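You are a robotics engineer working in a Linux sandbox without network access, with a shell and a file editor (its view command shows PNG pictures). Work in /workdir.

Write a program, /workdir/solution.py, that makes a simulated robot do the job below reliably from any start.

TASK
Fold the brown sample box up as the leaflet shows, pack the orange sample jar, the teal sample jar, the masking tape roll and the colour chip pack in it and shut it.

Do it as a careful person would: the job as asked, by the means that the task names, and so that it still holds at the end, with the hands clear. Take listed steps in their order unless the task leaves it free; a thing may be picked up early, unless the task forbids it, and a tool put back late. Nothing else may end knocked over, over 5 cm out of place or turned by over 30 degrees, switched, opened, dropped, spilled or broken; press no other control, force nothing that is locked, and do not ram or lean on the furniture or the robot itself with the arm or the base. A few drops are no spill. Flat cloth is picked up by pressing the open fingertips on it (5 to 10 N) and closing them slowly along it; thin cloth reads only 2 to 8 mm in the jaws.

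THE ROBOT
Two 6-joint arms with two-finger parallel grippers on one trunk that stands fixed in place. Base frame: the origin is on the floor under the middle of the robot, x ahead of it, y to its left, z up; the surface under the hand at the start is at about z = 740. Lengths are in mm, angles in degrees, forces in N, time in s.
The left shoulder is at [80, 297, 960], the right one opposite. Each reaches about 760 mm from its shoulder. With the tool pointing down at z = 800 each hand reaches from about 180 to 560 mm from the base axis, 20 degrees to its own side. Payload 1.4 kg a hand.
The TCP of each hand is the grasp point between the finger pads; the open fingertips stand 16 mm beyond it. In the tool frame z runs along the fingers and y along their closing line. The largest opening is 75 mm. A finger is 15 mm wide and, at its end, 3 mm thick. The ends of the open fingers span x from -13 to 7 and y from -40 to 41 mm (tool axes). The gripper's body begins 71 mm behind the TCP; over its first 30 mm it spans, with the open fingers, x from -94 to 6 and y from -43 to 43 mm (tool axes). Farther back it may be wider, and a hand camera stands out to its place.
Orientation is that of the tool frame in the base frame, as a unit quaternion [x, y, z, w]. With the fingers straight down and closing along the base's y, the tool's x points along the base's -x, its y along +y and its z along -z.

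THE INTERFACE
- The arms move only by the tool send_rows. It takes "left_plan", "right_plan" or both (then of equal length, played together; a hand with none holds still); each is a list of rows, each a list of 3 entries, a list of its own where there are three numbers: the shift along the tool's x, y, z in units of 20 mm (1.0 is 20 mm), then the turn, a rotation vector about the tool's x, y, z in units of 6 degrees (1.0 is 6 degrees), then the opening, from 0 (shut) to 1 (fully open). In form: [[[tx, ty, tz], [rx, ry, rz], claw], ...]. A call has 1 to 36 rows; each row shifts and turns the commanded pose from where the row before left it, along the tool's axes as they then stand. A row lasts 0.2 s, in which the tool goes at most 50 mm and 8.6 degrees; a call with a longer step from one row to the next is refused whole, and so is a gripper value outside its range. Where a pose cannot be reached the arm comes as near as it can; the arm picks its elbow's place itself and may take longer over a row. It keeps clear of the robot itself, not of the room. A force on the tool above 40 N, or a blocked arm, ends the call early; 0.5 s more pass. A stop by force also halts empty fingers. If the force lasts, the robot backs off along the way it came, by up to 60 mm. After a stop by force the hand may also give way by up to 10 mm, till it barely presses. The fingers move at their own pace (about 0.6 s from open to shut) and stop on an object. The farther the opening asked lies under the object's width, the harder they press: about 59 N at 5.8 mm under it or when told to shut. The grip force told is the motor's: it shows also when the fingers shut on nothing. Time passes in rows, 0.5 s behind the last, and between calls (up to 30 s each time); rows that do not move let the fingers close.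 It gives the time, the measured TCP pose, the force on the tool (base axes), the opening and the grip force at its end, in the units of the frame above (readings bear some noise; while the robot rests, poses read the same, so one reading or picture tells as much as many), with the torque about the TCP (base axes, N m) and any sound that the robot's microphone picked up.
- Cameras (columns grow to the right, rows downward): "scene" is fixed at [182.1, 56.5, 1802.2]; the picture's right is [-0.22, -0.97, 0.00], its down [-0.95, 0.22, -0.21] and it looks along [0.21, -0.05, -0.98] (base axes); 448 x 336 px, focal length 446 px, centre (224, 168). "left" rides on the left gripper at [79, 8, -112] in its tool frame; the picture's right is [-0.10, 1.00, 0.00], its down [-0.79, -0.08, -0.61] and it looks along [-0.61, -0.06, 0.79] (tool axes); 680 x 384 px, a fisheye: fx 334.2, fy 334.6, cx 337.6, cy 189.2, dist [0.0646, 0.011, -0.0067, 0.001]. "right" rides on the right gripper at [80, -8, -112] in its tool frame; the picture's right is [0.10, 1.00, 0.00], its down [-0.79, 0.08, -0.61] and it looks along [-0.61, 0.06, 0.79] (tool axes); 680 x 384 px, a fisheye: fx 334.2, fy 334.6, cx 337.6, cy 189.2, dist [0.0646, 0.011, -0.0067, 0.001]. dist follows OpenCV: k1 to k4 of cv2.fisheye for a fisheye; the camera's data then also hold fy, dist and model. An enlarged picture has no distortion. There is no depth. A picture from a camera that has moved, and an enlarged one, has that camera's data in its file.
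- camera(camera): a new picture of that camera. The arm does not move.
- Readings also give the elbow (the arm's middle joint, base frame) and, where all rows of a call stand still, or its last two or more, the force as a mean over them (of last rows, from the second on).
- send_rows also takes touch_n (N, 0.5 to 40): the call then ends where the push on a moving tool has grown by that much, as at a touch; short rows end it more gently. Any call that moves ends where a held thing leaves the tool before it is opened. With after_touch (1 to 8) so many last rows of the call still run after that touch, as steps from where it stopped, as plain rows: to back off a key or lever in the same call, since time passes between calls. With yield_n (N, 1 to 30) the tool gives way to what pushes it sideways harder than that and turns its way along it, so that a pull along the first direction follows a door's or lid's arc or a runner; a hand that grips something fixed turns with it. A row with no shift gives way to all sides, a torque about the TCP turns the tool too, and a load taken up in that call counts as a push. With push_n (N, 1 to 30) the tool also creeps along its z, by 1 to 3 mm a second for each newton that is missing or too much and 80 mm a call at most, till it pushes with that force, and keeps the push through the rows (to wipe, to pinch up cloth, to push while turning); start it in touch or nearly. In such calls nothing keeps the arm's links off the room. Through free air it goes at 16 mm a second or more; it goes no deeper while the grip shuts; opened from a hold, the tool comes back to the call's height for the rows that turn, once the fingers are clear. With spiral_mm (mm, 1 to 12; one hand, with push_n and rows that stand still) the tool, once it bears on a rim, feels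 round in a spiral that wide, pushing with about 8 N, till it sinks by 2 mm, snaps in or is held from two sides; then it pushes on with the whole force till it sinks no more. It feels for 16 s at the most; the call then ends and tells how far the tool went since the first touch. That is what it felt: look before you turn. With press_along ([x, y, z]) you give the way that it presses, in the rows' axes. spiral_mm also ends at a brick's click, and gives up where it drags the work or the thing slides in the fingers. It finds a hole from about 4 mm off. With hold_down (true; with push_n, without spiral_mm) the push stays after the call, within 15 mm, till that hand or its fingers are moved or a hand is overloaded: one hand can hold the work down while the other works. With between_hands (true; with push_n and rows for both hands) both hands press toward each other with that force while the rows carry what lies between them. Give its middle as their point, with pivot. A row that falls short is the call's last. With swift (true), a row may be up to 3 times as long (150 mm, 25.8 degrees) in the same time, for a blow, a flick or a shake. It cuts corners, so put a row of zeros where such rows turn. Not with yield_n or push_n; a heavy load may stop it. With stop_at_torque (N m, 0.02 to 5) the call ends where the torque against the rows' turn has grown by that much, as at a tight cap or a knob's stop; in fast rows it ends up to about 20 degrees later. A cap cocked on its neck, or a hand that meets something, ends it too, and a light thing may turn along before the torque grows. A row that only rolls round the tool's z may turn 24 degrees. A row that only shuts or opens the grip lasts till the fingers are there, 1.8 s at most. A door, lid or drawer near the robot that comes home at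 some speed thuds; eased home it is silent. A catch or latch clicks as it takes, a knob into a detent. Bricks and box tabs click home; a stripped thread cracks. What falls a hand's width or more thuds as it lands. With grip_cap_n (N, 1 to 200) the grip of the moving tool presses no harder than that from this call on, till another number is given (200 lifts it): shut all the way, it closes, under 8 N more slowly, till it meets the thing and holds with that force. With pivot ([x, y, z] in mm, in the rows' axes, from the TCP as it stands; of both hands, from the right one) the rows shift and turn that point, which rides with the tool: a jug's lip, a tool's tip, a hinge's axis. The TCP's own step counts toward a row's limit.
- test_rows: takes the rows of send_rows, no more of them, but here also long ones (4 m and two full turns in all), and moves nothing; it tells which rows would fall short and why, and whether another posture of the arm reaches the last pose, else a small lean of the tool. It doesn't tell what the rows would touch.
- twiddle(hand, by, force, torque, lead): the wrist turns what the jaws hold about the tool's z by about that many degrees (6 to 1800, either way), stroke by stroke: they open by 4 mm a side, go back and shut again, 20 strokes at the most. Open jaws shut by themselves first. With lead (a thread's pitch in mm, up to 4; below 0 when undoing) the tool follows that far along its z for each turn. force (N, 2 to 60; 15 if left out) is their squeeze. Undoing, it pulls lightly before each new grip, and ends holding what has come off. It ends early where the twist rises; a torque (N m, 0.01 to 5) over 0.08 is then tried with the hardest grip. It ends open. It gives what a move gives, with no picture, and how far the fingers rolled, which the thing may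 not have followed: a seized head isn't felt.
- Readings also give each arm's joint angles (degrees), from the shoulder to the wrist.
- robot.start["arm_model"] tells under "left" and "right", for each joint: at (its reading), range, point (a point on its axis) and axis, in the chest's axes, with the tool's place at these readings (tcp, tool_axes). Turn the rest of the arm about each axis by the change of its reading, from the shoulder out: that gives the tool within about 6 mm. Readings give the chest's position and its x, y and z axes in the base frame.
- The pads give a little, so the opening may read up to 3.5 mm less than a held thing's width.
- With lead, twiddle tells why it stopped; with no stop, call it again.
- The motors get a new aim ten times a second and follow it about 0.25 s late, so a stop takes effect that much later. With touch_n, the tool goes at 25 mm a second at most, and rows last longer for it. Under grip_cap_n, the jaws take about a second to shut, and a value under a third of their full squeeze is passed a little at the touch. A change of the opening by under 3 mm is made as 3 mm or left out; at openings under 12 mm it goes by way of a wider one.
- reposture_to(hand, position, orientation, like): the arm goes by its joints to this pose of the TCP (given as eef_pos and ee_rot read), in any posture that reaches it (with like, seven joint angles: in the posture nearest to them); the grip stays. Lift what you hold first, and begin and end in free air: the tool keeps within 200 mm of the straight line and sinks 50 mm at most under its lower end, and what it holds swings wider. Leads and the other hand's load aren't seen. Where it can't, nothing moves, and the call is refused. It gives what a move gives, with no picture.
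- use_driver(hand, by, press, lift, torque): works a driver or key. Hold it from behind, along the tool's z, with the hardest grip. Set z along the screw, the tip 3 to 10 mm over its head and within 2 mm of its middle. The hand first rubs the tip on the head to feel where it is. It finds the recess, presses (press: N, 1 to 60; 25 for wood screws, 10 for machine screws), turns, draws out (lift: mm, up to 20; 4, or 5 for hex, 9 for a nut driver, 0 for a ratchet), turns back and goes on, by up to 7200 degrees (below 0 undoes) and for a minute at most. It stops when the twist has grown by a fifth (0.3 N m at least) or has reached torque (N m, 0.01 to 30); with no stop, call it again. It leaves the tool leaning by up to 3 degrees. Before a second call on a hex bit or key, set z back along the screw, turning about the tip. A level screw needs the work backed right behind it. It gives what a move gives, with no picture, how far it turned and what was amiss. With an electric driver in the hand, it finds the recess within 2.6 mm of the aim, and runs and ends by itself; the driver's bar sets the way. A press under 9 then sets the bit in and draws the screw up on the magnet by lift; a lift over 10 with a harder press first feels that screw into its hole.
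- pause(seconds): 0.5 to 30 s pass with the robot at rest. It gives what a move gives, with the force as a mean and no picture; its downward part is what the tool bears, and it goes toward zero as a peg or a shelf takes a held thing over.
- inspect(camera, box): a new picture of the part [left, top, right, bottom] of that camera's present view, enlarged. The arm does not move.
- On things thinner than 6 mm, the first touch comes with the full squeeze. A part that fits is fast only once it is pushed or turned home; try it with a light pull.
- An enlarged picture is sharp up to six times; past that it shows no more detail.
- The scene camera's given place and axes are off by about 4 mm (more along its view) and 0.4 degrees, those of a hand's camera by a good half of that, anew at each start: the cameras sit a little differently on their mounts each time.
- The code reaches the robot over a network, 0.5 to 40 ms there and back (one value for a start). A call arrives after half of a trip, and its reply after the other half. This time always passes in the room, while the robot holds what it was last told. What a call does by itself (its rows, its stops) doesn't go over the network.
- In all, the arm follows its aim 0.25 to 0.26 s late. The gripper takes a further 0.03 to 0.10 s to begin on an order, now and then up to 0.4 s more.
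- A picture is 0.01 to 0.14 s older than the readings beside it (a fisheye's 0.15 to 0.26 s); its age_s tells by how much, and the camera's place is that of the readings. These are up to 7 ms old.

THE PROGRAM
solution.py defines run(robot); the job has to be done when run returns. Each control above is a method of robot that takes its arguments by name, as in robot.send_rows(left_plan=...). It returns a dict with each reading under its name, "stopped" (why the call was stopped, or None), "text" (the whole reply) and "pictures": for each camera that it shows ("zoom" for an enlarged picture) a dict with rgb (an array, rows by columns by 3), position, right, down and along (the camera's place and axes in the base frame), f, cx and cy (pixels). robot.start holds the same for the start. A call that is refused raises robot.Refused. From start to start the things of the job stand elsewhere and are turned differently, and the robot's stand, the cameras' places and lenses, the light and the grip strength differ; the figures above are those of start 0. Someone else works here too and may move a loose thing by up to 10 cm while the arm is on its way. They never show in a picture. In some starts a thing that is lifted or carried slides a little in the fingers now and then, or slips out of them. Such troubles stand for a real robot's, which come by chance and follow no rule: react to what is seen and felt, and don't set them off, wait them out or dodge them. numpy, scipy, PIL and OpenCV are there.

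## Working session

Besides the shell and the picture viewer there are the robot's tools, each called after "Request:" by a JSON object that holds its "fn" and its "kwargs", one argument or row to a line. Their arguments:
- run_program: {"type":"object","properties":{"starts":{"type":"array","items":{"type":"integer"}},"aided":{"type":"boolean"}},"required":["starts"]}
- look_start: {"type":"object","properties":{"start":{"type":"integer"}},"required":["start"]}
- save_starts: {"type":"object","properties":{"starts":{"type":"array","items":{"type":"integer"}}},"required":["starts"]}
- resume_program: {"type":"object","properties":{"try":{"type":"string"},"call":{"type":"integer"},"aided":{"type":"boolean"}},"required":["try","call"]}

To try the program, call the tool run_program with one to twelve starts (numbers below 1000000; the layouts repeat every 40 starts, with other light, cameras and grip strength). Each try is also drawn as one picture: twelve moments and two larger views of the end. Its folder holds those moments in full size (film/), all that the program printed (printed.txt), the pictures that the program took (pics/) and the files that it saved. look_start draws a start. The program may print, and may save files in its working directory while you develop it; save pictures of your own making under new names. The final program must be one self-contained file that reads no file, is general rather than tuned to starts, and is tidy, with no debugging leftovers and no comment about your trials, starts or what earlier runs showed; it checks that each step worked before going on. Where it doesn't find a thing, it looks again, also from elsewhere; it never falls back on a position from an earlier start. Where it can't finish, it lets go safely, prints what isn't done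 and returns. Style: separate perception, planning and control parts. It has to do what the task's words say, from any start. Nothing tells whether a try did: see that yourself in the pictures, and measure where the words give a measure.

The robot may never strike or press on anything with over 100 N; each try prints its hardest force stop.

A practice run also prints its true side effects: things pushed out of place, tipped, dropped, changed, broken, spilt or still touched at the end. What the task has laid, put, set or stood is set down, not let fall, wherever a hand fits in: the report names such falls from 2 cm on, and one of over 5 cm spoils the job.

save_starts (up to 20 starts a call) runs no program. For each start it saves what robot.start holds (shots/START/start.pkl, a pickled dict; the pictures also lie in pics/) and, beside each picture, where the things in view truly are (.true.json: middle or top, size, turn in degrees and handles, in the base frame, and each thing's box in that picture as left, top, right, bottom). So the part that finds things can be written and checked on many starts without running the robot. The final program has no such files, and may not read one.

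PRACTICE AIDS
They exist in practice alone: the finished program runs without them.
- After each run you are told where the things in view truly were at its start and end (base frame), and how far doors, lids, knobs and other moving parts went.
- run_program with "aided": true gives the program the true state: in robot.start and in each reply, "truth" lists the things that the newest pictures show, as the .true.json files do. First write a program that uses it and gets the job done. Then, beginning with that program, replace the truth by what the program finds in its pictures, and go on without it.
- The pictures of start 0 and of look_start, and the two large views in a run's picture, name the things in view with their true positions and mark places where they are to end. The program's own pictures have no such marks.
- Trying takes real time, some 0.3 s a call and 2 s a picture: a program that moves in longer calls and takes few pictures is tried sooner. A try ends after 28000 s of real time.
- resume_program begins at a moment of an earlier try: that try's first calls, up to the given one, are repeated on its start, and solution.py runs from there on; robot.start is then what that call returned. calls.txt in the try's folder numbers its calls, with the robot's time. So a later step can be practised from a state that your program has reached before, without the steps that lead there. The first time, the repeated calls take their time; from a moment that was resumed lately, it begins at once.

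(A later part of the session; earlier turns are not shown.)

```bash
cd /workdir; cat fin/e_planning.py
```

```text
# ---------------------------------------------------------------- planning: the hand's way through the room

PARK = {'left': pose([270, 450, 1000], rot(Y, -15) @ DOWN), 'right': pose([250, -520, 1020], rot(Y, -15) @ DOWN)}


def outward(hand, point):
    """Level direction from an arm's shoulder to a point."""
    return unit([point[0] - 60, point[1] - 300 * SIDE[hand], 0])


def leant(hand, T, lean):
    """The pose with its fingers pointing farther away from the shoulder, their tips kept."""
    tip = apply(T, [0, 0, TIP])
    return about(tip, np.cross(outward(hand, tip), Z), lean) @ T


def eased(hand, T):
    """The pose, leant as far as reaching it takes."""
    return next((leant(hand, T, lean) for lean in range(0, 50, 2) if solve_arm(hand, leant(hand, T, lean))[1] > 2), T)


def route(arm, box, T, jaws):
    """A move through free air to a pose, high enough to pass the box."""
    hand, A = arm.hand, arm.goal.T
    for clear in (90, 140, 190, 240, 290):
        up, over = (eased(hand, pose([*P[:2, 3], max(P[2, 3], TABLE + TIP + clear)], P[:3, :3])) for P in (A, T))
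        first, last = joints(hand, up), joints(hand, over)
        across = []
        for s in np.linspace(0, 1, int(abs(last - first).max() / 8) + 3)[1:]:
            across.append(chain(hand, (1 - s) * first + s * last))
            across[-1][2, 3] = max(across[-1][2, 3], (1 - s) * up[2, 3] + s * over[2, 3])
        if box.clearance(np.array([hand_points(P, OPEN) for P in across])) > 12:
            break
    steps = [Step(up, dwell=int(up[2, 3] > A[2, 3] + 5))] + [Step(P, jaws) for P in across]
    steps[-1].dwell = 1
    return Move(*steps, Step(eased(hand, T), dwell=1), stride=35, turn=8)


class Plan:
    """Moves of one hand that begin in free air, and some kept for later.

    `touches` are the panels that it is meant to meet, `outcome` the angles at which it should leave creases.
    """

    def __init__(self, hand, box, moves, touches=(), cost=0.0, outcome=(), things=(), later=()):
        self.hand, self.moves, self.later, self.cost = hand, moves, later, cost
        self.steps = [step for move in (*moves, *later) for step in move.steps]
        self.poses = np.array([step.T for step in self.steps])
        self.box, self.touches, self.outcome, self.things = box, touches, dict(outcome), things

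    def swept(self):
        """Points on the hand all along the moves."""
        points, width = [], OPEN
        for move in self.moves:
            for step in move.steps:
                width = width if step.jaws is None else step.jaws
                points.append(hand_points(step.T, width))
            width = width if move.jaws is None else move.jaws
        return np.concatenate(points)

    def shortfall(self):
        """How much nearer than is safe the hand comes to other panels and things."""
        return max(0, 3 - self.box.clearance(self.swept, self.touches), *(3 - thing.clearance(self.swept) for thing in self.things))

    def footprint(self):
        """Points round the part of the table that the hand comes down to."""
        low = np.r_[self.swept[self.swept[:, 2] < TABLE + 15], [self.box.at(0, 0)]]
        return low[np.unique([np.argmax(low @ [cos(way), sin(way), 0]) for way in range(0, 360, 45)])]

    def shift(self, D):
        self.box = self.box.changed(D @ self.box.B)
        for step in self.steps:
            step.T = D @ step.T

    def room(self, offset, shifts=np.eye(4)):
        """Room that the arm has along the plan, also if the box stood shifted."""
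        poses = shifts[..., None, :, :] @ self.poses
        aims = poses + np.array([pose(2.5 * step.wrench[:3]) - np.eye(4) for step in self.steps])
        return np.minimum(room(self.hand, poses, offset), (body_clearance(aims) - 8) / 2).min(-1)

    def rating(self, offset, shifts=np.eye(4)):
        free = self.room(offset, shifts)
        return np.where(free > 0, np.minimum(free, 12), 3 * free - 20) - self.cost - 2 * self.shortfall


def look_pose(arm, box, target, turn, heights):
    """A pose in which a hand's camera sees a point between the fingers, or None if there is none with that turn."""
    hand, mount, (yaw, pitch, roll) = arm.hand, arm.calibration.mount, turn
    for height, lean in itertools.product(heights, (0, 12, 24, 36, -12)):
        R = rot(Z, bearing(*outward(hand, target)[:2])) @ rot(Y, -lean) @ rot(Z, yaw) @ DOWN @ rot(X, roll) @ rot(Y, pitch)
        ray, eye = R @ [-sin(27), 0, cos(27)], R @ (mount[:3, 3] - TIP * Z)
        T = tip_pose(target - eye + ray * (TABLE + height + eye[2] - target[2]) / min(ray[2], -0.3), R)
        if arm.room(T) > 6 and (T @ mount)[0, 3] > PLATFORM and box.clearance(hand_points(T, OPEN)) > 25:
            return T
    return None


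def plan_looks(arm, box, other, loose=(), turns=None, heights=(100, 160, 220)):
    """Poses from which a hand's camera measures the box well, best first."""
    hand, view, prior = arm.hand, copy.copy(arm.view), foreknowledge(loose, ADRIFT if turns else LEVEL)
    poses = box.poses()
    middle = lambda name: apply(poses[name], [*np.mean(PANELS[name][3], 0), 0])
    targets = [middle(name) for name in ('base', 'back', loose[0] if loose else 'front')]
    weights = np.array([1, 1, 1, 3, 3, 3] + [0.5 * (name in loose) for name in HINGES])
    found = []
    for target, turn in itertools.product(targets, turns or itertools.product((-90, -45, 0, 45, 90), (-20, 0, 22), (0,))):
        T = look_pose(arm, box, target, turn, heights)
        if T is None or gap(T, other.goal.T)[0] < 260:
            continue
        view.T = T @ arm.calibration.mount
        J = Marks(view, box, every=3).jacobian()
        doubt = np.sqrt(weights @ np.diag(np.linalg.inv(2 * J.T @ J + prior)))
        found.append((doubt + 0.001 * abs(joints(hand, T) - joints(hand, arm.goal.T)).max(), T))
    return [T for _, T in sorted(found, key=lambda entry: entry[0])]


def rate_places(box, table, tasks, arms, shifts):
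    """How well the arms could do all of some tasks, each a list of plans, if the box were shifted in given ways."""
    rating = np.full(len(shifts), 12.0)
    for plans in tasks:
        low = moved(plans[0].footprint(), shifts)
        pressed = moved(np.array([box.at(0, 0)] + [step.presses for step in plans[0].steps if step.presses is not None]), shifts)
        trespass = np.max([table.edge + 20 - pressed[..., 0].min(1), 12 - abs(low[..., 0].min(1) - table.edge),
                           table.trespass(low)], 0).clip(0)
        rating = np.minimum(rating, np.max([plan.rating(arms[plan.hand].calibration.offset, shifts) for plan in plans], 0) - trespass / 2)
    return rating


def choose_place(box, table, now, soon, arms, turnable):
    """A better place for the box if the tasks to be done now call for one, with an eye to those that come soon."""
    def trespass(shifts):
        corners = box.corners()
        low = corners[corners[:, 2] < TABLE + 45]
        return np.max([table.edge + 3 - moved(corners[:4], shifts)[..., 0].min(1), table.right + 10 - moved(corners, shifts)[..., 1].min(1),
                       table.trespass(moved(np.r_[low, (low + np.roll(low, 1, 0)) / 2], shifts))], 0).clip(0)

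    now, stay = [list(plans) for plans in now], np.eye(4)[None]
    present = (rate_places(box, table, now, arms, stay) - trespass(stay) / 2)[0]
    if present > 7:
        return None
    turns = np.arange(-30, 31, 5) if turnable else box.place[2:]
    places = np.array(list(itertools.product(np.arange(300, 540, 10), np.arange(-340, -40, 10), turns)))
    shifts = np.array([box_pose(*place) for place in places]) @ inv(box.B)
    outside = trespass(shifts)
    places, shifts, outside = (column[outside < outside.min() + 10] for column in (places, shifts, outside))
    rating = rate_places(box, table, now, arms, shifts) - outside / 2
    outlook = rate_places(box, table, [list(plans) for plans in soon], arms, shifts).clip(-30, 9)
    best = np.argmax(rating + 0.3 * outlook - abs(places - box.place) @ [0.01, 0.01, 0.03])
    return box_pose(*places[best]) if rating[best] > present + 3 else None


def plan_drag(box, B):
    """Both fingertips press on the base and slide the box over the table; that cannot turn it."""
    shift, press = B[:3, 3] - box.B[:3, 3], 14
    slide = 0.62 * press * shift / (np.linalg.norm(shift) + 3)
    for spot, yaw, lean in itertools.product(((0, 0), (-25, -25), (-25, 25)), (0, 90, 180, -90), (0, 20)):
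        point = box.at(*spot, CARD / 2)
        R = box.B[:3, :3] @ rot(Z, yaw) @ DOWN
        R = max((R @ rot(Y, way * lean) for way in (1, -1)), key=lambda R: R[:, 2] @ outward('right', point))
        first, last = tip_pose(point, R), tip_pose(point + shift, R)
        pushed = lambda T, force, dwell=0: Step(T, None, force - press * Z, apply(T, TIP * Z), dwell=dwell)
        yield Plan('right', box, [
            Move(Step(pose(65 * Z) @ first, 60)),
            Move(pose(4 * Z) @ first, settle=2),
            Move(pushed(first, 0), lead=0),
            Move(pushed(first, slide), pushed(last, slide, 2), stride=12),
            Move(pushed(last, 0), last, pose(65 * Z) @ last)], ['base'], cost=lean / 5)


def grasp_pose(box, name, point, camera, lean=0):
    """Hand that comes down the face of a standing panel to take it between the pads."""
    P = box.poses()[name]
    normal = P[:3, 2]
    return tip_pose(apply(P, [*point, 0]), axes(-Z + normal * normal[2], camera * np.cross(Z, normal)) @ rot(Y, lean))


def plan_carry(box, B):
    """Takes a standing side between the pads and slides and turns the box by it."""
    for (side, su), v, camera, lean in itertools.product((('near', -1), ('far', 1)), (0, -30), (1, -1), (0, 15, -15)):
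        if box.angles[side] > 60:
            T = grasp_pose(box, side, (su * 124, v), camera, lean)
            way = [blend(box.B, B, s) @ inv(box.B) @ T for s in (0.25, 0.5, 0.75, 1)]
            yield Plan('right', box, [
                Move(Step(T @ pose(-45 * Z), 36)), Move(T, settle=2, jaws=0),
                Move(*way, stride=12, turn=3, settle=2, jaws=36), Move(way[-1] @ pose(-45 * Z))],
                branch(side), abs(lean) / 5 + abs(v) / 30)


# ---------------------------------------------------------------- planning: folds

class Section:
    """Finger poses in a cut across a level crease: a runs inward from it, roll leans the hand inward."""

    def __init__(self, box, name, along, camera, pitch=0):
        self.c, self.k = box.crease(name, along)
        self.n = np.cross(self.k, Z)
        _, point, axis, outline = PANELS[name]
        self.length = ((np.array(outline) - point) @ np.cross(Z, axis)[:2]).max()
        self.R = rot(self.n, pitch) @ axes(-Z, camera * self.k)
        self.inner = np.sign(self.R[:, 1] @ self.n)

    def spot(self, a, z=0.0):
        return self.c + a * self.n + (CARD / 2 + z) * Z

    def hand(self, tip, roll, width):
        """The pose with the inner fingertip at a point; for the outer one, give a negative width."""
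        return tip_pose(tip, rot(self.k, roll) @ self.R, self.inner * width / 2)

    def stand(self, a, roll, width, z=0.0):
        return self.hand(self.spot(a, z), roll, width)

    def on_panel(self, angle, radius, off=0.0):
        return self.c + rot(self.k, angle) @ (off * Z - radius * self.n)

    def edge(self, angle):
        return self.length * cos(angle), self.length * sin(angle)


def sections(box, name):
    """The cuts at which the right hand may take a panel, each with its cost."""
    along = -238 if 'wing' in name else 0 if name in ('near', 'far') else -15
    for camera, pitch in itertools.product((1, -1), (0, 10, -10)):
        yield Section(box, name, along, camera, pitch), abs(pitch) / 2


def pinch(cut, angle, roll, press, moment):
    """One fingertip sits in the crease, the other takes the panel's edge, and the hand rolls inward."""
    lean, flat = -2.8, angle < 8
    reach, height = cut.edge(angle)
    wide, width = min(OPEN, reach + 15), cut.edge(angle - lean)[0] - 4.5
    at = cut.spot(-10 if angle < 4 else 3)
    jaws = lambda r: width - 3.2 * flat * (int(r > 5) + int(r > 22))
    return width, [
        Move(Step(cut.stand(9, lean, wide, height + 22), wide)),
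        Move(cut.stand(9, lean, wide, 3), stride=12, settle=1.5),
        Move(Step(cut.stand(9, lean, wide), None, -19 * Z, at, dwell=1), lead=0, gauged=True),
        Move(Step(cut.stand(-1, lean, width + 2), None, -19 * Z + 2 * cut.n, at), lead=0, jaws=width, jerky=True),
        Move(*(Step(cut.stand(-2.5, r, width + 2), jaws(r), -press * Z + 3 * cut.n, cut.spot(-2.5), cut.k * moment * min(1, r / 23))
               for r in np.linspace(0, roll, 7)[1:]), turn=4, lead=0.7)]


def plan_crease(box, name):
    """Gives a flat panel its first bend."""
    for (cut, cost), roll in itertools.product(sections(box, name), (41, 35)):
        width, moves = pinch(cut, box.angles[name], roll, 18, 350)
        moves[-1].wait = 4
        moves.append(Move(Step(cut.stand(-2.5, 0.7 * roll, width + 16), width + 16, -5 * Z, cut.spot(-2.5), dwell=2),
                          cut.stand(5.5, 0.5 * roll, width + 24, 12), Step(cut.stand(7, 0, OPEN, 50), OPEN), turn=4))
        yield Plan('right', box, moves, branch(name) + lineage(name)[1:2], cost + (41 - roll), {name: rest_angle(roll + 2)})


def sprung_back(box, name, held):
    """The angles after a panel was held over; far over, a side's ears are bent back by the blank."""
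    return {name: rest_angle(held) - 2, **{ear: min(box.angles[ear], 135 - held) for ear in branch(name) if ear in EARS}}


def plan_stand(box, name, held):
    """Closes a pinch on a bent panel into a clamp, and holds it over toward an angle."""
    angle, moment = box.angles[name], 300
    for (cut, cost), last in itertools.product(sections(box, name), {held - 90, min(held - 90, 42), min(held - 90, 28)}):
        roll = min(25, last)
        width, moves = pinch(cut, angle, roll, 16, moment)
        depth = cut.edge(angle + 2.5)[1]
        steps = [Step(cut.stand(-2.5, roll, width + 2), width, -4 * Z, cut.spot(-2.5), cut.k * moment)]
        for w in (35, 22, 12, 3):
            turned = roll + bearing(w, depth) + np.degrees(np.arcsin(CARD / np.hypot(w, depth)))
            radius = cut.length - np.sqrt(w * w + depth * depth - CARD ** 2)
            steps.append(Step(cut.hand(cut.on_panel(turned, radius, CARD / 2), roll, w), 0, -3 * Z, cut.c, cut.k * moment))
        steps[-1].dwell = 3
        clamp = lambda r, out=0: cut.hand(cut.on_panel(90 + r, radius + out), r, 0)
        rest = max(rest_angle(90 + last) - 90, -8)
        moves += [Move(*steps, stride=30),
                  Move(*(Step(clamp(r), 0, -4 * Z, cut.c, cut.k * moment) for r in np.linspace(roll, last, 4)[1:]), wait=10),
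                  Move(*(Step(clamp(r), 0, -2 * Z, cut.c) for r in np.linspace(last, rest, 5)[1:]), jaws=50),
                  Move(clamp(rest, 45))]
        short = held - 90 - last
        yield Plan('right', box, moves, branch(name) + lineage(name)[1:2], cost + 4 * (short > 0) + short / 10, sprung_back(box, name, 90 + last))


def plan_overfold(box, name, held):
    """One fingertip pins the parent while the other pushes the standing panel over toward it."""
    press = 24
    for (cut, cost), roll in itertools.product(sections(box, name), (41, 36, 30)):
        a = min(58, cut.length + 8, 70 - cut.edge(box.angles[name])[0])
        pin, radius = cut.spot(a), a * sin(roll) / sin(135 - roll)

        def touch(angle):
            d = cut.on_panel(angle, radius, 1) - pin
            return bearing(-d @ cut.n, d[2]), np.linalg.norm(d)

        def rolled(w):
            """No farther than keeps the outer fingertip on the panel."""
            return min(roll, np.degrees(np.arccos((a * a + w * w - (cut.length - 7) ** 2) / (2 * a * w))))

        last = touch(135)[1] - 3
        moves = [
            Move(Step(cut.stand(a, 3, OPEN, cut.length + 8), OPEN)),
            Move(cut.stand(a, 3, OPEN, 3), stride=15, settle=1.5),
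            Move(Step(cut.stand(a, 3, OPEN), None, -press * Z, pin), lead=0),
            Move(*(Step(cut.stand(a, r, OPEN), None, -press * Z + 7 * r / roll * cut.n, pin, cut.k * 4 * r)
                   for r in np.linspace(3, rolled(OPEN), 4)[1:]), turn=4, lead=0.7),
            Move(*(Step(cut.stand(a, rolled(w), w - 2), w, -press * Z + 9 * cut.n, pin, cut.k * 150)
                   for w in np.linspace(OPEN, last, int((OPEN - last) / 3.5) + 1)[1:]))]
        for r, w in (touch(angle) for angle in np.linspace(135, held, 3)[1:]):
            moves.append(Move(Step(cut.stand(a, r, w), w - 3, -(press + 4) * Z + 9 * cut.n, cut.spot(radius + 5), dwell=2), turn=2))
        moves[-1].wait = 10
        moves.append(Move(*(Step(cut.stand(a, r, w), w, -press * Z, pin) for r, w in ((roll, last + 4), (30, 52), (25, 62), (18, OPEN))),
                          Step(cut.stand(a, 5, OPEN), OPEN, -10 * Z, pin), cut.stand(a, 3, OPEN, 5), cut.stand(a, 3, OPEN, 70)))
        yield Plan('right', box, moves, branch(name) + lineage(name)[1:2], cost + (41 - roll) / 2, sprung_back(box, name, held))


def plan_ear(box, name, held):
    """Clamps an ear from above and twists it round its crease, then sets its side upright again."""
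    side, start, press = PANELS[name][0], box.angles[name], 7
    su, sv = np.sign(np.mean(PANELS[name][3], 0))
    c, k = box.crease(name)
    middle = box.at(su * 85, sv * 30)
    for camera, lean, ahead in itertools.product((1, -1), (0, 12, -12), (0, 10, 20)):
        T = grasp_pose(box, name, (su * 124, sv * 120), camera, lean)
        if T[:3, 0] @ (T[:3, 3] - c) > 0:
            T = grasp_pose(box, name, (su * 124, sv * 130), camera, lean)
        turned = lambda angle, tilt=min(box.angles[side], 87): box.carried(name, T, **{name: angle, side: tilt})
        first, rest = start + ahead, rest_angle(held)
        yield Plan('right', box, [
            Move(Step(turned(first, box.angles[side]) @ pose([0, 0, -40]), 36 + ahead)),
            Move(turned(first, box.angles[side]), settle=1, jaws=0),
            Move(*(Step(turned(a), 0, -press * Z, middle, k * 90 * (a > first)) for a in np.linspace(first, held, 18)),
                 turn=8, wait=10),
            Move(*(Step(turned(a), 0, -press * Z * (a > rest + 5), middle) for a in np.linspace(held, rest, 6)[1:]), turn=8),
            Move(Step(turned(rest, 95), 0, -5 * Z, dwell=2), jaws=36),
            Move(turned(rest, 92) @ pose([0, 0, -45]))], [name, side], abs(lean) / 4 + ahead / 8, {name: rest - 2})


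def plan_pin(box):
    """The shut right hand presses the base to the table."""
    spot = box.at(-20, -58, CARD / 2)
    for lean in (0, 12):
        R = box.B[:3, :3] @ rot(X, 10) @ rot(Y, -lean) @ DOWN
        yield Plan('right', box, [
            Move(Step(tip_pose(spot + 65 * Z, R), 0)),
            Move(tip_pose(spot + 3 * Z, R), settle=1.5),
            Move(Step(tip_pose(spot, R), 0, -25 * Z, spot), lead=0)], ['base'], lean / 4)


def plan_raise_front(box):
    """The left hand's lower finger slips under the tongue and swings it up about the front crease."""
    for pitch in (10, 0, 20):
        cut = Section(box, 'front', 0, -1, pitch)

        def under(a, z, inward=0, up=0):
            return Step(cut.hand(cut.spot(a, z), -45, -45), 45, inward * cut.n + up * Z, cut.spot(a, z))

        def arc(angle, force=4.5):
            radius = np.interp(angle, (5, 40), (96, 88))
            return under(-radius * cos(angle), radius * sin(angle), force * sin(angle) + cos(angle), force * cos(angle))

        yield Plan('left', box, [
            Move(under(-122, 40)),
            Move(under(-122, 3), settle=1.5),
            Move(under(-97, 3, 1), stride=10),
            Move(*map(arc, (8, 16, 25, 35, 45, 55, 65, 75, 85, 95, 103)), stride=12, wait=8),
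            Move(arc(85, 0), arc(70, 0), arc(55, 0), under(-95, 85), under(-115, 95), stride=15)],
            branch('front'), abs(pitch - 10) / 5, {'front': 50})


DOUBLED = {'front': 90, 'inner': 180, 'near': 90, 'far': 90, **dict.fromkeys(EARS[:2], 90)}


def astride(box, pitch, a, z, roll, width, inward=0, down=0):
    """A step of the left hand over the near end of the front wall, given by its inner fingertip."""
    cut = Section(box, 'front', 53 * sin(pitch) / cos(pitch) - 80, -1, pitch)
    return Step(cut.hand(cut.spot(a, z), roll, width), width, inward * cut.n - down * Z, cut.spot(a, z))


def plan_roll_over(box):
    """The outer finger stands the front wall up while the inner one rolls its top and the inner wall over the ears.

    The hand ends on the base with the doubled wall between its pads. Its later moves loosen and renew that hold.
    """
    for pitch in (33, 28):
        at = functools.partial(astride, box, pitch)
        loosen, *holds = (Move(at(3.4 + width / 2, 0, 0, width, 0, 6), lead=0, wait=1) for width in (13.5, 9.2, 8.2, 10.2))
        yield Plan('left', box, [
            Move(at(-90, 120, -45, 56)), Move(at(-75, 66, -45, 56), settle=2),
            Move(at(-45, 66, -45, 56, 1), at(-5, 68, -45, 56, 2, 1), at(35, 66, -45, 56, 3, 3), stride=10),
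            Move(at(34, 50, -30, 42, 3, 5), at(27, 38, -15, 30, 2, 7), at(20, 22, 0, 22, 1, 8), at(16, 0, 0, 18, 0, 8), stride=8, turn=4),
            loosen, holds[0]], branch('front') + ['base', 'near', *EARS[:2]], (33 - pitch) / 2, DOUBLED, later=[loosen, *holds])


def plan_lock(box):
    """The shut right hand comes round the left one onto the far end of the doubled wall. Its later moves press hard."""
    ridge = box.at(76, 81, 56)
    for roll, pitch in itertools.product((16, 24), (0, 8, 14)):
        R = box.B[:3, :3] @ rot(X, roll) @ rot(Y, -pitch) @ rot(Z, -90) @ DOWN
        T = tip_pose(ridge, R)
        ease, *presses = (Move(Step(T, 0, -force * Z, ridge), lead=0) for force in (10, 32, 35, 37))
        yield Plan('right', box, [Move(Step(tip_pose(box.at(85, -45, 100), R), 0)), Move(pose(35 * Z) @ T), Move(pose(4 * Z) @ T, settle=1), ease],
                   branch('front') + ['far', *EARS[:2]], (roll - 16) / 8 + pitch / 4, later=[ease, *presses])


# ---------------------------------------------------------------- planning: the lid

AJAR = 27
SHUT = {'back': 89, 'lid': 92, 'flap': 87}
LID_SWINGS = [{'back': back, 'lid': lid, 'flap': 60} for back, lid in ((45, 10), (50, 30), (50, 50), (65, 55), (75, 65), (85, 75))]


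def plan_hold(box):
    """The left hand clamps the front wall and keeps the box on the table."""
    for along, pitch in ((-52, 33), (-58, 27), (-40, 38)):
        cut = Section(box, 'front', along, -1, pitch)
        T = cut.hand(cut.spot(3.4, 25), 0, 0)
        yield Plan('left', box, [Move(Step(T @ pose(-45 * Z), 40)), Move(T, settle=1.5, jaws=0),
                                 Move(Step(T, 0, -8 * Z), lead=0)], branch('front') + list(EARS[:2]), abs(pitch - 33) / 3)


def plan_lift_lid(box):
    """Takes the tuck flap between the pads and swings the lid and the back wall up by it."""
    for camera, lean, top in itertools.product((1, -1), (0, 10, -10, 20, -20), (84, 76, 68)):
        T = grasp_pose(box, 'flap', (-10, -326), camera, lean)
        swung = lambda angle: box.carried('flap', T, back=angle)
        rest = rest_angle(top) - 5
        yield Plan('right', box, [
            Move(Step(T @ pose(-40 * Z), 36)), Move(T, settle=1.5, jaws=0),
            Move(*map(swung, np.linspace(box.angles['back'], top, 12)[1:]), wait=10),
            Move(*map(swung, np.linspace(top, rest, 5)[1:]), jaws=36), Move(swung(rest) @ pose(-40 * Z))],
            branch('back'), abs(lean) / 10 + (84 - top) / 3, {'back': rest})


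def plan_push_lid(box):
    """The shut right hand pushes the lid from behind, till the back wall stands and the lid's own crease has given."""
    def behind(total, radius=135, force=0, off=0):
        P = box.changed(back=min(total, 90), lid=max(total - 90, 0)).poses()['lid']
        tip, tilt = apply(P, [0, -139.3 - radius, -3.5 - off]), np.interp(total, (70, 90, 110, 130), (55, 50, 40, 30))
        return Step(tip_pose(tip, box.B[:3, :3] @ rot(X, tilt) @ rot(Y, -pitch) @ DOWN), 0, force * P[:3, 2], tip)

    start = box.angles['back'] + box.angles['lid']
    for pitch in (20, 10, 30):
        yield Plan('right', box, [
            Move(behind(start - 3, 215, off=12)),
            Move(behind(start - 3, 175, off=4), behind(start), stride=15),
            Move(*(behind(total, force=2) for total in np.linspace(start, 122, 8)[1:]), stride=15, wait=10),
            Move(*map(behind, (110, 90, 70, 52)), behind(48, 215, off=12), stride=15)],
            branch('back'), abs(pitch - 20) / 5, {'back': 50, 'lid': 5})


def plan_backstop(box):
    """The left hand's lower fingertip stands on the table and its upper one keeps the box from sliding."""
    for pitch in (20, 10, 30):
        cut = Section(box, 'front', 0, -1, pitch)
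        foot = cut.spot(-50, -CARD)
        T = cut.hand(foot, -45, -60)
        yield Plan('left', box, [
            Move(Step(pose(40 * Z - 25 * cut.n) @ T, 60)), Move(pose(3 * Z) @ T, stride=12, settle=1.5),
            Move(Step(T, 60, -14 * Z, foot), lead=0)], branch('front'), abs(pitch - 20) / 5)


def corner(box, pitch, opening, push=1.0, back=0):
    """The open right hand astride the lid's crease: its upper tip on the lid, its lower one behind the back wall."""
    P, v = box.changed(back=90, lid=90 - opening).poses()['lid'], box.B[:3, 1]
    upper = apply(P, [0, -139.3 - 62, -CARD / 2])
    across = upper - box.at(0, -88.5, 40)
    R = (box.B[:3, :3] @ rot(X, min(bearing(across @ v, across[2]), 58))
         @ rot(Y, -pitch - np.interp(opening, (20, 70), (0, 10))) @ DOWN)
    return Step(tip_pose(upper - back * v, R, np.sign(R[:, 1] @ v) * (OPEN / 2 + 1)), OPEN, 6.1 * push * P[:3, 2], upper)


def plan_lower_lid(box):
    """Folds the lid down till the tuck flap hangs over the front wall.

    Its later moves dip the flap into the box, press the lid home and leave it, or else open it again.
    """
    behind = -86.6 - apply(inv(box.B) @ box.poses()['lid'], [[0, -139.3, 0], [0, -235, 0]])[:, 1].min()
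    away = pose(30 * Z - 15 * box.B[:3, 1])
    for pitch in (10, 20, 0):
        at = functools.partial(corner, box, pitch)
        low = at(90, 0, behind + 8)
        yield Plan('right', box, [
            Move(Step(low.T @ pose(-80 * Z), OPEN)), Move(low, stride=15),
            Move(*map(at, (90, 75, 60, 47, 36)), at(AJAR, 0.6), stride=10, settle=2)],
            branch('back') + ['near', 'far', *EARS], abs(pitch - 10) / 5, later=[
                Move(at(18), at(10, 1.3), stride=5), Move(at(5, 1.3), at(0, 1.5), stride=5, wait=10),
                Move(at(0, 0), away @ at(0).T, away @ away @ away @ at(0).T, stride=6),
                Move(*(at(opening, 0.5) for opening in (36, 47, 60, 75)), at(90, 0), at(90, 0, 60), stride=10)])


def wedge(box, v, z, inward=0, down=0):
    """The shut left hand with its inner face upright before the tuck flap."""
    tip = box.at(0, v, z)
    return Step(Section(box, 'front', 0, -1, 20).hand(tip, -20, 0), 0, -inward * box.B[:3, 1] - down * Z, tip)


def plan_wedge(box):
    yield Plan('left', box, [Move(wedge(box, 125, 66)), Move(wedge(box, 76, 60, 4))], list(PANELS))


# ---------------------------------------------------------------- planning: packing

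PITCHES = (0, 20, 26, 32, -10)
GENTLE = 12


def grip_cost(hand, pitch):
    return max(pitch / 15, -pitch / 7) + 2 * (hand == 'right')


def grip_pose(thing, pitch):
    """The hand round a thing, closing across its width."""
    R = rot(Y, -pitch) @ DOWN
    return thing.T @ pose(13 * Z - R @ [-3, 0, TIP - 8], R)


def plan_pick(box, hand, thing, pitch, others):
    for turn in range(0, 360, 20 if thing.round else 180):
        T = grip_pose(thing.placed(thing.T @ pose(R=rot(Z, turn))), pitch)
        yield Plan(hand, box, [Move(Step(pose(60 * Z) @ T, thing.width + 22)), Move(T, stride=15, settle=1.5, jaws=0, grip=GENTLE),
                               Move(Step(pose(60 * Z) @ T, thing.width), stride=15)], ['base'], grip_cost(hand, pitch), things=others)


def set_down(thing, T):
    release = thing.width + 12
    return [Move(pose(75 * Z) @ T), Move(pose(3 * Z) @ T, stride=15, settle=1.5),
            Move(Step(T, None, -1.5 * Z), lead=0, jaws=release, grip=GENTLE), Move(Step(T, release), pose(75 * Z) @ T, stride=15)]


def plan_place(box, hand, thing, pitch, others):
    for turn in range(0, 360, 20):
        T = grip_pose(thing.placed(box.B @ pose([*thing.spot, CARD / 2], rot(Z, turn))), pitch)
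        yield Plan(hand, box, set_down(thing, T), ['base'], grip_cost(hand, pitch), things=others)


# ---------------------------------------------------------------- planning: what the arms will have to reach

def forecast_walls(box):
    up = box.changed(near=89, far=89)
    if box.angles['far'] < 60:
        return [plan_crease(box, 'far'), plan_stand(box.changed(far=18), 'far', 148)]
    return [plan_overfold(up.changed(near=78), 'near', 148), plan_crease(up, 'inner'), *forecast_ears(up)]


def forecast_ears(box):
    return [plan_raise_front(box), *(plan_ear(box, ear, 146) for ear in EARS if box.angles[ear] < 80)]


def forecast_front(box):
    return [plan_pin(box), plan_roll_over(box.changed(front=50)), plan_lock(box.changed(**DOUBLED))]


def forecast_wings(box):
    up = box.changed(**{'near wing': 88, 'far wing': 88})
    tasks = [plan_crease(up, 'flap'), plan_stand(up.changed(flap=18), 'flap', 100)]
    if box.angles['far wing'] < 80:
        tasks.append(plan_stand(box.changed(**{'far wing': 18}), 'far wing', 149))
    if box.angles['near wing'] < 80:
        tasks += [plan_crease(box, 'near wing'), plan_overfold(up.changed(**{'near wing': 78}), 'near wing', 149)]
    return tasks


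def forecast_lid(box):
    return [plan_hold(box), plan_lift_lid(box), plan_push_lid(box.changed(back=35))]


def forecast_closing(box):
    return [plan_backstop(box), plan_lower_lid(box), plan_wedge(box)]
```

```bash
cd /workdir; cat fin/d_control.py; cat dev/hook.py
```

```text
# ---------------------------------------------------------------- control

STIFFNESS = np.array([80, 80, 80, 20, 10, 10.0])
FRICTION = np.array([0.18, 1.1, 0.6, 0.55, 0.6, 0.6])
STRAIGHT = 17.0
EMPTY = 12.0


class Stopped(Failure):
    """An arm met something that it should not have."""


class Dropped(Failure):
    """A thing slipped out of the fingers."""


class Step:
    """A true tool pose, a jaw opening and the wrench that the tool is to exert there."""

    def __init__(self, T, jaws=None, force=(0, 0, 0), at=None, moment=(0, 0, 0), dwell=0):
        lever = np.zeros(3) if at is None else at - T[:3, 3]
        self.T, self.jaws, self.dwell = T, jaws, dwell
        self.presses = at if force[2] < -5 else None
        self.wrench = np.r_[force, np.cross(lever, force) + moment]


class Move:
    """Steps made in one go. Then, in this order, the arm may settle, work its jaws and wait.

    A gauged move compares the force felt with the one meant, and makes up for the arm's give till it stops pressing.
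    A jerky move is one in which pressing fingertips slide; if that trips the force limit, it is made once more.
    """

    def __init__(self, *steps, stride=25, turn=5, lead=1.0, settle=0, jaws=None, grip=200, wait=0, gauged=False, jerky=False):
        self.steps = [step if isinstance(step, Step) else Step(step) for step in steps]
        self.stride, self.turn, self.lead, self.gauged, self.jerky = stride, turn, lead, gauged, jerky
        self.settle, self.jaws, self.grip, self.wait = settle, jaws, grip, wait


class Arm:
    """Turns true tool poses into rows for one soft arm: its aim leads the goal by the joints' give and friction."""

    def __init__(self, hand, start):
        self.hand = hand
        self.update(start)
        self.calibration = Calibration(hand, inv(self.read) @ View(start['pictures'][hand]).T)
        self.view = self.calibration.correct(start['pictures'][hand], OPEN)
        self.jaws, self.adrift, self.load = min(self.width, OPEN), False, None
        self.resync()

    def update(self, reply):
        get = lambda key: reply[f'{self.hand}_{key}']
        self.read = pose(get('eef_pos'), Rotation.from_quat(get('ee_rot')).as_matrix())
        self.width, self.force, self.posture = get('width'), np.array(get('ft_force')), list(get('joint angles'))

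    def resync(self):
        self.aim, self.goal, self.trim, self.gain = self.read, Step(self.at), np.zeros(6), 1.0

    @property
    def at(self):
        return chain(self.hand, joints(self.hand, self.read) + self.calibration.offset)

    def room(self, T):
        return room(self.hand, T, self.calibration.offset)

    def command(self, q, wrench):
        q = q - self.calibration.offset + self.trim + np.degrees(joint_torques(self.hand, q, self.gain * wrench) / STIFFNESS)
        q[2] = max(q[2], STRAIGHT)
        return chain(self.hand, np.clip(q, *LIMITS.T))

    def aims(self, move):
        aims, last = [], joints(self.hand, self.goal.T)
        for step in move.steps:
            self.jaws = self.jaws if step.jaws is None else float(np.clip(step.jaws, 0, OPEN))
            far, angle = gap(self.goal.T, step.T)
            push = np.linalg.norm(step.wrench[:3] - self.goal.wrench[:3])
            count = int(np.ceil(max(far / move.stride, angle / move.turn, push / 5, 0.1)))
            shares = np.arange(1, count + 1) / count
            if move.settle and step is move.steps[-1] and far > 12:
                shares = np.r_[shares * (far - 9), far - 6, far - 3, far] / far
            for s in shares:
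                q = joints(self.hand, blend(self.goal.T, step.T, s))
                self.trim = np.clip(self.trim + 3 * (q - last), -move.lead * FRICTION, move.lead * FRICTION)
                aims.append((self.command(q, (1 - s) * self.goal.wrench + s * step.wrench), self.jaws))
                last = q
            aims += aims[-1:] * step.dwell
            self.goal, self.gain = step, self.gain if step.wrench.any() else 1.0
        return aims

    def correction(self):
        """Aims that overcome the friction which keeps the joints short of the goal."""
        q = joints(self.hand, self.goal.T)
        error = q - joints(self.hand, self.at)
        held = joints(self.hand, self.aim) - joints(self.hand, self.read)
        way = np.sign(error)
        self.trim = np.where(abs(error) > 0.08, way * np.maximum(0.85 * FRICTION, way * held), 0.5 * held)
        return [(self.command(q, self.goal.wrench), self.jaws)] * 2

    def rows(self, aims):
        """Up to a call's worth of rows, each with its aim and the number of aims reached by then."""
        rows, last = [], self.aim
        for index, (T, jaws) in enumerate(aims):
            far, angle = gap(last, T)
            count, first = int(np.ceil(max(far / 48, angle / 8.3, 0.1))), last
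            for s in np.arange(1, count + 1) / count:
                aim = blend(first, T, s)
                D, last = inv(last) @ aim, aim
                row = [(D[:3, 3] / 20).tolist(), (rotvec(D[:3, :3]) / 6).tolist(), jaws / OPEN]
                rows.append((row, aim, index + int(s == 1)))
        return rows[:36]


class Rig:
    """Both arms, the cameras and the microphone."""

    def __init__(self, robot):
        self.robot, self.clicks = robot, 0
        self.arms = {hand: Arm(hand, robot.start) for hand in SIDE}

    def call(self, control, **arguments):
        try:
            reply = getattr(self.robot, control)(**arguments)
        except self.robot.Refused as refusal:
            for arm in self.arms.values():
                arm.goal = Step(arm.at)
            raise Stopped(f'{control} was refused: {refusal}')
        if 'left_eef_pos' in reply:
            for arm in self.arms.values():
                arm.update(reply)
        self.clicks += sum(line.count('click') for line in reply['text'].split('\n') if line.startswith('heard'))
        return reply

    def send(self, arm, aims, **options):
        """Plays aims. A stop takes both arms' aims back to where they are; a change in the grip is no reason to end."""
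        other = next(other for other in self.arms.values() if other is not arm)
        while aims:
            rows, targets, done = zip(*arm.rows(aims))
            reply = self.call('send_rows', **{arm.hand + '_plan': list(rows)}, **options)
            stopped = reply['stopped'] or ('would meet' in reply['text'] and 'it would have met the robot') or ''
            arm.adrift |= bool(stopped) or 'out of reach' in reply['text']
            eased_grip = 'held thing left' in stopped
            if arm.load and eased_grip:
                self.call('pause', seconds=2)
            dropped = arm.load and arm.width < EMPTY
            if dropped or stopped and not eased_grip:
                arm.resync()
            else:
                arm.aim = arm.read if stopped else targets[-1]
            if reply['stopped']:
                self.restore(other, keep=eased_grip or f'({other.hand} hand)' not in reply['text'])
            if dropped:
                thing, arm.load = arm.load, None
                raise Dropped(f'the {thing.name} slipped out of the fingers')
            if stopped and not eased_grip:
                raise Stopped(f'the {arm.hand} arm was stopped: {stopped}')
            row = re.search(r'stopped in row (\d+)', reply['text'])
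            aims = aims[min(done[int(row[1]) - 1 if row else -1], len(aims) - 1) if stopped else done[-1]:]

    def restore(self, arm, keep):
        """After the other arm's stop, an arm that was holding the box presses again."""
        pressing, arm.aim, arm.adrift = arm.aim, arm.read, True
        if keep and arm.goal.wrench.any():
            self.send(arm, [(blend(arm.read, pressing, 0.5), arm.jaws), (pressing, arm.jaws)])
        else:
            arm.resync()

    def make(self, arm, move):
        self.send(arm, arm.aims(move))
        for _ in range(3 if move.settle else 0):
            if gap(arm.at, arm.goal.T)[0] > move.settle:
                self.send(arm, arm.correction())
        if move.gauged:
            meant = arm.goal.wrench[:3]
            arm.gain = np.clip(arm.gain * (meant @ meant) / max(-arm.force @ meant, 1), 0.9, 1.5)
        if move.jaws is not None:
            arm.jaws, arm.load = float(move.jaws), None
            self.send(arm, [(arm.aim, arm.jaws)], grip_cap_n=move.grip)
        if move.wait:
            self.call('pause', seconds=move.wait)

    def perform(self, hand, *moves):
        for move in moves:
            try:
                self.make(self.arms[hand], move)
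            except Stopped:
                if not move.jerky:
                    raise
                self.make(self.arms[hand], move)

    def anchor(self, hand):
        """In free air: gives the arm a known aim again after it fell short of one."""
        arm = self.arms[hand]
        if arm.adrift:
            T = arm.read
            self.call('reposture_to', hand=hand, position=T[:3, 3].tolist(), like=arm.posture,
                      orientation=Rotation.from_matrix(T[:3, :3]).as_quat().tolist())
            arm.resync()
            arm.aim, arm.adrift = T, False

    def look(self, camera):
        """A view taken once the arms have come to rest, without what they hide."""
        self.call('pause', seconds=0.9)
        picture, own = self.call('camera', camera=camera)['pictures'][camera], self.arms.get(camera)
        view = own.calibration.correct(picture, own.width) if own else View(picture)
        for arm in self.arms.values():
            if arm.load:
                view.hide(apply(arm.at, [[0, 0, 8]]), 0.65 * arm.load.length)
            if arm is not own:
                elbow, wrist = linkage(arm.hand, joints(arm.hand, arm.at))[1][2:4]
                view.hide(hand_points(arm.at, arm.width), 11)
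                view.hide(np.linspace(elbow, wrist, 10), 40)
        return view


# ======================= DEV HOOK (not part of the final program)
import pickle, glob, os, time, traceback
np.set_printoptions(precision=1, suppress=True, linewidth=220)
import builtins
def print(*a):
    line = ' '.join(str(x) for x in a)
    open('dev.txt', 'a').write(line + '\n')
    if LOUD or line.startswith(('FAILED', 'Traceback', 'NO CHECK', 'Stopped')): builtins.print(line)
LOUD = False
TRUTH = {}; CALLS = [0]; LOG = []; NOW = [0.0]; CUR = {}; FITS = []
_NAMES = {'right side': 'near', 'left side': 'far', 'front wall': 'front', 'wall top': 'top', 'inner wall': 'inner', 'back wall': 'back', 'lid': 'lid', 'tuck flap': 'flap'}
def myname(n): return _NAMES.get(n) or n.replace('right', 'near').replace('left', 'far').replace('lid wing', 'wing').replace('lid ', '')
def short(n): return ''.join(w[0] for w in n.split()) if ' ' in n else n
def true_angles(fresh=False):
    a = {myname(n): t['now'] for n, t in TRUTH.items() if 'now' in t and (not fresh or t['call'] == CALLS[0])}
    if 'inner' in a: a['TOP'] = a.pop('top', 0); a['inner'] += a['TOP']
    return a
def peek(label=''):
    job = CUR['job']; r = job.rig.call('camera', camera='scene')
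    print(CALLS[0], 'peek', label, ' '.join('%s %.0f' % (short(n), a) for n, a in true_angles().items() if abs(a) > 2.5 and 'back ear' not in n), np.array(Box(true_box()).place).round())
def true_box():
    b = TRUTH['brown sample box']; return box_pose(*b['centre'][:2], b['yaw'] - 180)
_call = Rig.call
def call(self, control, **a):
    CALLS[0] += 1
    r = _call(self, control, **a)
    NOW[0] = r.get('t', NOW[0])
    for t in r.get('truth', []):
        o = TRUTH.get(t['name'])
        if o and 'shirt' not in t['name'] and 'box' not in t['name'] and control == 'camera' and np.linalg.norm(np.subtract(o['centre'], t['centre'])) > 2.5: print('   **', CALLS[0], t['name'], o['centre'], t['centre'], t.get('tilt'))
    for t in r.get('truth', []): TRUTH[t['name'].replace('brown sample box ', '')] = dict(t, call=CALLS[0])
    if control in ('send_rows', 'reposture_to', 'pause'):
        for line in r['text'].split('\n'):
            if not line.startswith(('t:', 'left_', 'right_', 'chest', 'left joints', 'right joints', 'stops so far', 'force')) and line.strip():
                print('   !!', CALLS[0], line[:170].replace('; the commanded pose is now the measured one', ''))
    LOG.append(dict(n=CALLS[0], control=control, t=NOW[0], text=r['text'], arms={h: dict(at=x.at, goal=x.goal.T, wrench=x.goal.wrench, width=x.width, aim=x.aim, read=x.read, force=r.get(h + '_ft_force')) for h, x in self.arms.items()}))
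    return r
Rig.call = call
def freeze(o):
    if isinstance(o, dict): return {k: freeze(v) for k, v in o.items()}
    if isinstance(o, list): return [freeze(v) for v in o]
    if type(o).__name__ in globals() and hasattr(o, '__dict__') and not isinstance(o, type):
        return ('@', type(o).__name__, id(o), {k: freeze(v) for k, v in o.__dict__.items() if k != 'robot'})
    return o
def thaw(o, robot, seen):
    if isinstance(o, dict): return {k: thaw(v, robot, seen) for k, v in o.items()}
    if isinstance(o, list): return [thaw(v, robot, seen) for v in o]
    if isinstance(o, tuple) and len(o) == 4 and isinstance(o[0], str) and o[0] == '@':
        if o[2] not in seen:
            c = globals()[o[1]]; x = seen[o[2]] = c.__new__(c); x.__dict__.update(thaw(o[3], robot, seen))
            if o[1] == 'Rig': x.robot = robot
        return seen[o[2]]
    return o
def checkpoint(job, index):
    print('== CK', CALLS[0], 't %.0f' % NOW[0], 'next', job.steps()[index][0].__name__ if index < len(job.steps()) else 'end', 'real %.0f' % (time.time() - T0))
    pickle.dump((freeze(job), TRUTH, CALLS[0], index), open('ck_%.1f_%d.pkl' % (NOW[0], CALLS[0]), 'wb'))
_look = Rig.look
def look(self, hand):
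    v = _look(self, hand); CUR['view'] = v; CUR['n'] = CALLS[0]
    return v
Rig.look = look
def remember(kind, args, fit=None):
    v = CUR['view']
    FITS.append(dict(kind=kind, n=CUR['n'], view=freeze(v) if not FITS or FITS[-1]['n'] != CUR['n'] else None, args=freeze(list(args)), fit=freeze(fit), truth=(true_box(), true_angles()) if 'brown sample box' in TRUTH else None))
def errs(box):
    if 'brown sample box' not in TRUTH: return np.array(box.place)
    return np.array(box.place) - Box(true_box()).place
_locate = Sight.locate
def locate(self, box, loose, ranges, earlier=()):
    fit = _locate(self, box, loose, ranges, earlier); tr = true_angles(); remember('locate', (box, list(loose), dict(ranges)), fit)
    print(CALLS[0], ' see' + '+' * len(earlier), '%.2f' % fit.share(), '' if fit.firm else 'WEAK', np.array(fit.box.place).round(), 'err', errs(fit.box).round(),
          ' '.join('%s %.0f/%.0f' % (short(n), fit.box.angles[n], tr.get(n, np.nan)) + '?' * int(fit.spread(n) > 3 or fit.share(n) < 0.5) for n in loose))
    return fit
Sight.locate = locate
_flat = Sight.locate_flat
def flat(self, box, wide):
    fit = _flat(self, box, wide); remember('flat', (box, wide), fit)
    E = inv(box.B) @ fit.box.B
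    if fit.share() < 0.7 or VERBOSE: print(CALLS[0], ' flat' + 'W' * wide, '%.2f' % fit.share(), 'miss', E[:3, 3], rotvec(E[:3, :3]), 'sd', np.sqrt(np.diag(fit.covariance))[:6])
    return fit
Sight.locate_flat = flat
_refine = Sight.refine
def refine(self, box, loose=(), spread=LEVEL, **k):
    fit = _refine(self, box, loose, spread, **k)
    if spread is MEASURED:
        remember('align', (box,), fit); E = inv(box.B) @ fit.box.B
        CUR['align'] = 'al %.2f/%d %s' % (fit.share(), len(fit.found), np.r_[E[:3, 3], rotvec(E[:3, :3])[2]])
        if fit.share() <= 0.55: print(CALLS[0], CUR['align'])
    return fit
Sight.refine = refine
_cal = Job.calibrate
def cal(self, hand, *a):
    r = _cal(self, hand, *a); c = self.arms[hand].calibration
    print(CALLS[0], 'cal', hand, len(c.samples), c.numbers, 'err', errs(self.box)); return r
Job.calibrate = cal
_act = Job.act
def act(self, planner, *a):
    n = CALLS[0]; r = _act(self, planner, *a); p = CUR['plan']
    print('%d-%d' % (n, CALLS[0]), planner.__name__[5:], *[np.array(Box(x).place).round() if isinstance(x, np.ndarray) and x.shape == (4, 4) else x for x in a if not hasattr(x, '__dict__') and not isinstance(x, list)], 'room %.0f cost %.0f' % (p.room(self.arms[p.hand].calibration.offset), p.cost + 2 * p.shortfall), CUR.get('align'), '' if r else 'STOPPED')
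    return r
Job.act = act
_notice = Job.notice
_seek = seek_thing
def seek_thing(view, thing, box, middle, reach):
    m, T = _seek(view, thing, box, middle, reach); t = TRUTH.get(thing.name)
    remember('thing', (thing, box, middle, reach), (m, T))
    print(CALLS[0], ' thing', thing.name[:6], '%.2f' % m, T[:2, 3].round(), t and T[:2, 3] - t['centre'][:2], t and t.get('tilt'), 'uv', apply(inv(box.B), T[:3, 3])[:2].round())
    return m, T
_carry_out = Job.carry_out
def carry_out(self, plan):
    r = _carry_out(self, plan)
    if plan.things: print(CALLS[0], ' did', plan.hand, 'rating %.0f' % self.rating(plan), 'tilt %.0f' % np.degrees(np.arccos(-plan.poses[0][2, 2])), 'w', self.arms[plan.hand].width)
    return r
Job.carry_out = carry_out
_watch = Job.watch_wedge
def watch(self):
    r = _watch(self); t = Box(true_box(), {k: x for k, x in true_angles().items() if k in HINGES}) if 'brown sample box' in TRUTH else self.box
    print('     flap', self.box.flap_tip()[1:], 'true', t.flap_tip()[1:], 'L', r, 'back %.0f' % t.angles['back'])
    return r
Job.watch_wedge = watch
_fail = Failure.__init__
def fail(self, text):
    _fail(self, text)
    if type(self) is not Stopped: print(CALLS[0], 'RAISED', text)
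Failure.__init__ = fail
_stand = Job.stand
def stand(self, forecast, name, *a):
    n = CALLS[0]; _stand(self, forecast, name, *a)
    if CALLS[0] > n and 'index' in CUR: self.rig.call('pause', seconds=0.5); checkpoint(self, CUR['index'])
Job.stand = stand
_best = Job.best
def best(self, plans):
    CUR['plan'] = _best(self, plans); return CUR['plan']
Job.best = best
_table = Table.__init__
def table(self, views):
    pickle.dump(freeze(views), open('table.pkl', 'wb'))
    _table(self, views); t = TRUTH.get('picking tray')
    print('table edge', self.edge, 'right', self.right, 'tray', self.tray.mean(0), np.linalg.norm(self.tray[1:3] - self.tray[:2], axis=1), t and t['centre'])
Table.__init__ = table
VERBOSE = False; STOP = None; T0 = time.time(); EXTRA = None
def run(robot):
    first = 0
    if robot.start['t'] > 1:
        files = [f for f in glob.glob('/workdir/runs/*/ck_%.1f_*.pkl' % robot.start['t'])]
        for f in sorted(files, key=os.path.getmtime)[::-1]:
            o, t, n, first = pickle.load(open(f, 'rb')); job = thaw(o, robot, {})
            if np.linalg.norm(job.arms['right'].read[:3, 3] - robot.start['right_eef_pos']) + np.linalg.norm(job.arms['left'].read[:3, 3] - robot.start['left_eef_pos']) < 3: break
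        else: print('NO CHECKPOINT', robot.start['t'], files); return
        TRUTH.update(t); CALLS[0] = n
        for a in job.arms.values(): a.__dict__.setdefault('gain', 1.0)
        job.box.__dict__.setdefault('swings', ())
        if not hasattr(job.arms['left'].calibration, 'browns'):
            d = pickle.load(open(os.path.dirname(f) + '/browns.pkl', 'rb')); first = min(first, 3); job.scene.brown = None
            for h, a in job.arms.items(): a.calibration.browns = [d[h]]; a.view.brown = None
    else:
        job = Job(robot)
        for t in robot.start.get('truth', []): TRUTH[t['name'].replace('brown sample box ', '')] = dict(t, call=0)
    CUR['job'] = job
    try:
        if EXTRA: return EXTRA(job)
        for index, (step, name) in list(enumerate(job.steps()))[first:]:
            if step.__name__ == STOP: break
            CUR['index'] = index
            job.attempt(step); job.rig.call('pause', seconds=0.5); checkpoint(job, index + 1)
    except Failure as e: print('FAILED in', step.__name__ if not EXTRA else 'extra', e)
    except Exception: print(traceback.format_exc()[-1200:])
    finally:
        try:
            if not EXTRA and STOP is None: job.let_go()
        finally:
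            pickle.dump(LOG, open('log.pkl', 'wb')); pickle.dump(FITS, open('fits.pkl', 'wb'))
```

```bash
cd /workdir; ls runs | tail -22; ls runs/084*; ls dev; cat dev/x.py; cat dev/st.py; grep -n "def plan_roll_over" -A18 fin_080/e_planning.py
```

```text
067_start8
068_start2
069_start2
070_start2
071_start2
072_start2
073_start2
074_start2
075_start2
076_start2
077_start2
078_start2
079_start2
080_start2
081_start2
082_start2
083_start2
084_start2
085_start0
085_start26
085_start33
085_start5
calls.txt
ck_894.9_630.pkl
dev.txt
film
film.png
fits.pkl
log.pkl
pics
printed.txt
solution.py
hook.py
st.py
x.py
def EXTRA(job):
    box = job.cutbox; cut = Section(box, 'front', -57, -1, 20)
    job.box = job.box.changed(pose([-10, 6, 0]) @ box.B)
    def carry_out(plan):
        for i, m in enumerate(plan.moves + plan.later[:1]):
            job.rig.perform('right', m); st(job, cut, 'R%d' % i); r = job.arms['right']
            print('    right tip', apply(inv(plan.box.B) @ r.at, TIP * Z), r.force, 'apart %.0f' % hands_apart(r.at, job.arms['left'].at), 'clicks', job.rig.clicks)
        return plan
    job.carry_out = carry_out
    job.act(plan_lock); del job.carry_out
    print('min apart', min(hands_apart(x['arms']['right']['at'], x['arms']['left']['at']) for x in LOG))
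    job.release('left'); peek('left off'); job.release('right', park=False); peek('right off')
    job.rig.call('pause', seconds=0.5); checkpoint(job, 3)
def st(job, cut, tag=''):
    arm = job.arms['left']; T = arm.at; inner = np.sign(T[:3,1]@cut.n); t = apply(T,[0,inner*arm.width/2,16])-cut.spot(0)
    r = [x for x in LOG if x['control'] in ('send_rows','pause')][-1]; F = np.array(r['arms']['left']['force']); g = re.search(r'left_finger_force: ([\d.]+)', r['text'])[1]
    job.rig.call('camera', camera='scene'); a = true_angles(); b = np.array(Box(true_box()).place)
    print(CALLS[0], tag, 'a%.1f z%.1f r%.1f w%.1f g%s F n%.0f k%.0f z%.0f |' % (t@cut.n, t[2], bearing(-T[2,2],-T[:3,2]@cut.n), arm.width, g, F@cut.n, F@cut.k, F[2]),
          'front %.1f top %.1f in %.1f sides %.1f %.1f ears %.1f %.1f' % (a['front'], a['TOP'], a['inner']-a['TOP'], a['near'], a['far'], a['near front ear'], a['far front ear']), b, TRUTH['brown sample box']['centre'][2])
383:def plan_roll_over(box):
384-    """The outer finger stands the front wall up while the inner one rolls the top and the inner wall over the ears.
385-
386-    Wedged on the ridge, the hand bends the narrow top fully; then it closes the wall and strokes the tabs into their slots.
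387-    """
388-    for cut, cost in front_cuts(box):
389-        move = lambda *points, **options: Move(*(astride(cut, *point) for point in points), stride=8, turn=4, **options)
390-        yield Plan('left', box, [
391-            Move(astride(cut, -85, 120, -45, 40)), Move(astride(cut, -70, 55, -45, 40), settle=1.5),
392-            move((-43, 55, -45, 40, 1), (-8, 64, -45, 40, 4), (4, 68, -45, 40, 9, -5)),
393-            move((14, 64, -36, 34, 9, -12)), move((18, 54, -29, 24, 5, -12)), move((20, 42, -27, 24, 4, -14)),
394-            *(move((21, 30, -27, 24, 4, -press), lead=0, wait=wait) for press, wait in ((18, 0), (22, 0), (26, 8))),
395-            move((21, 28, -20, 25, 2, -6), (22, 26, 0, 25)), move((14, 24, 0, 16)), move((8.5, 22, 0, 9.2, 0, -2), wait=1),
396-            *(move((8.5, 18, 0, 9.2, 0, -press), lead=0) for press in (9, 15, 21, 0)),
397-            move((15, 20, 0, 26), lead=0), Move(astride(cut, 17, 72, 0, 26), astride(cut, -15, 90, -5, 26))],
398-            branch('front') + ['base', *EARS[:2]], cost, DOUBLED)
399-
400-
401-def plan_lock(box):
```

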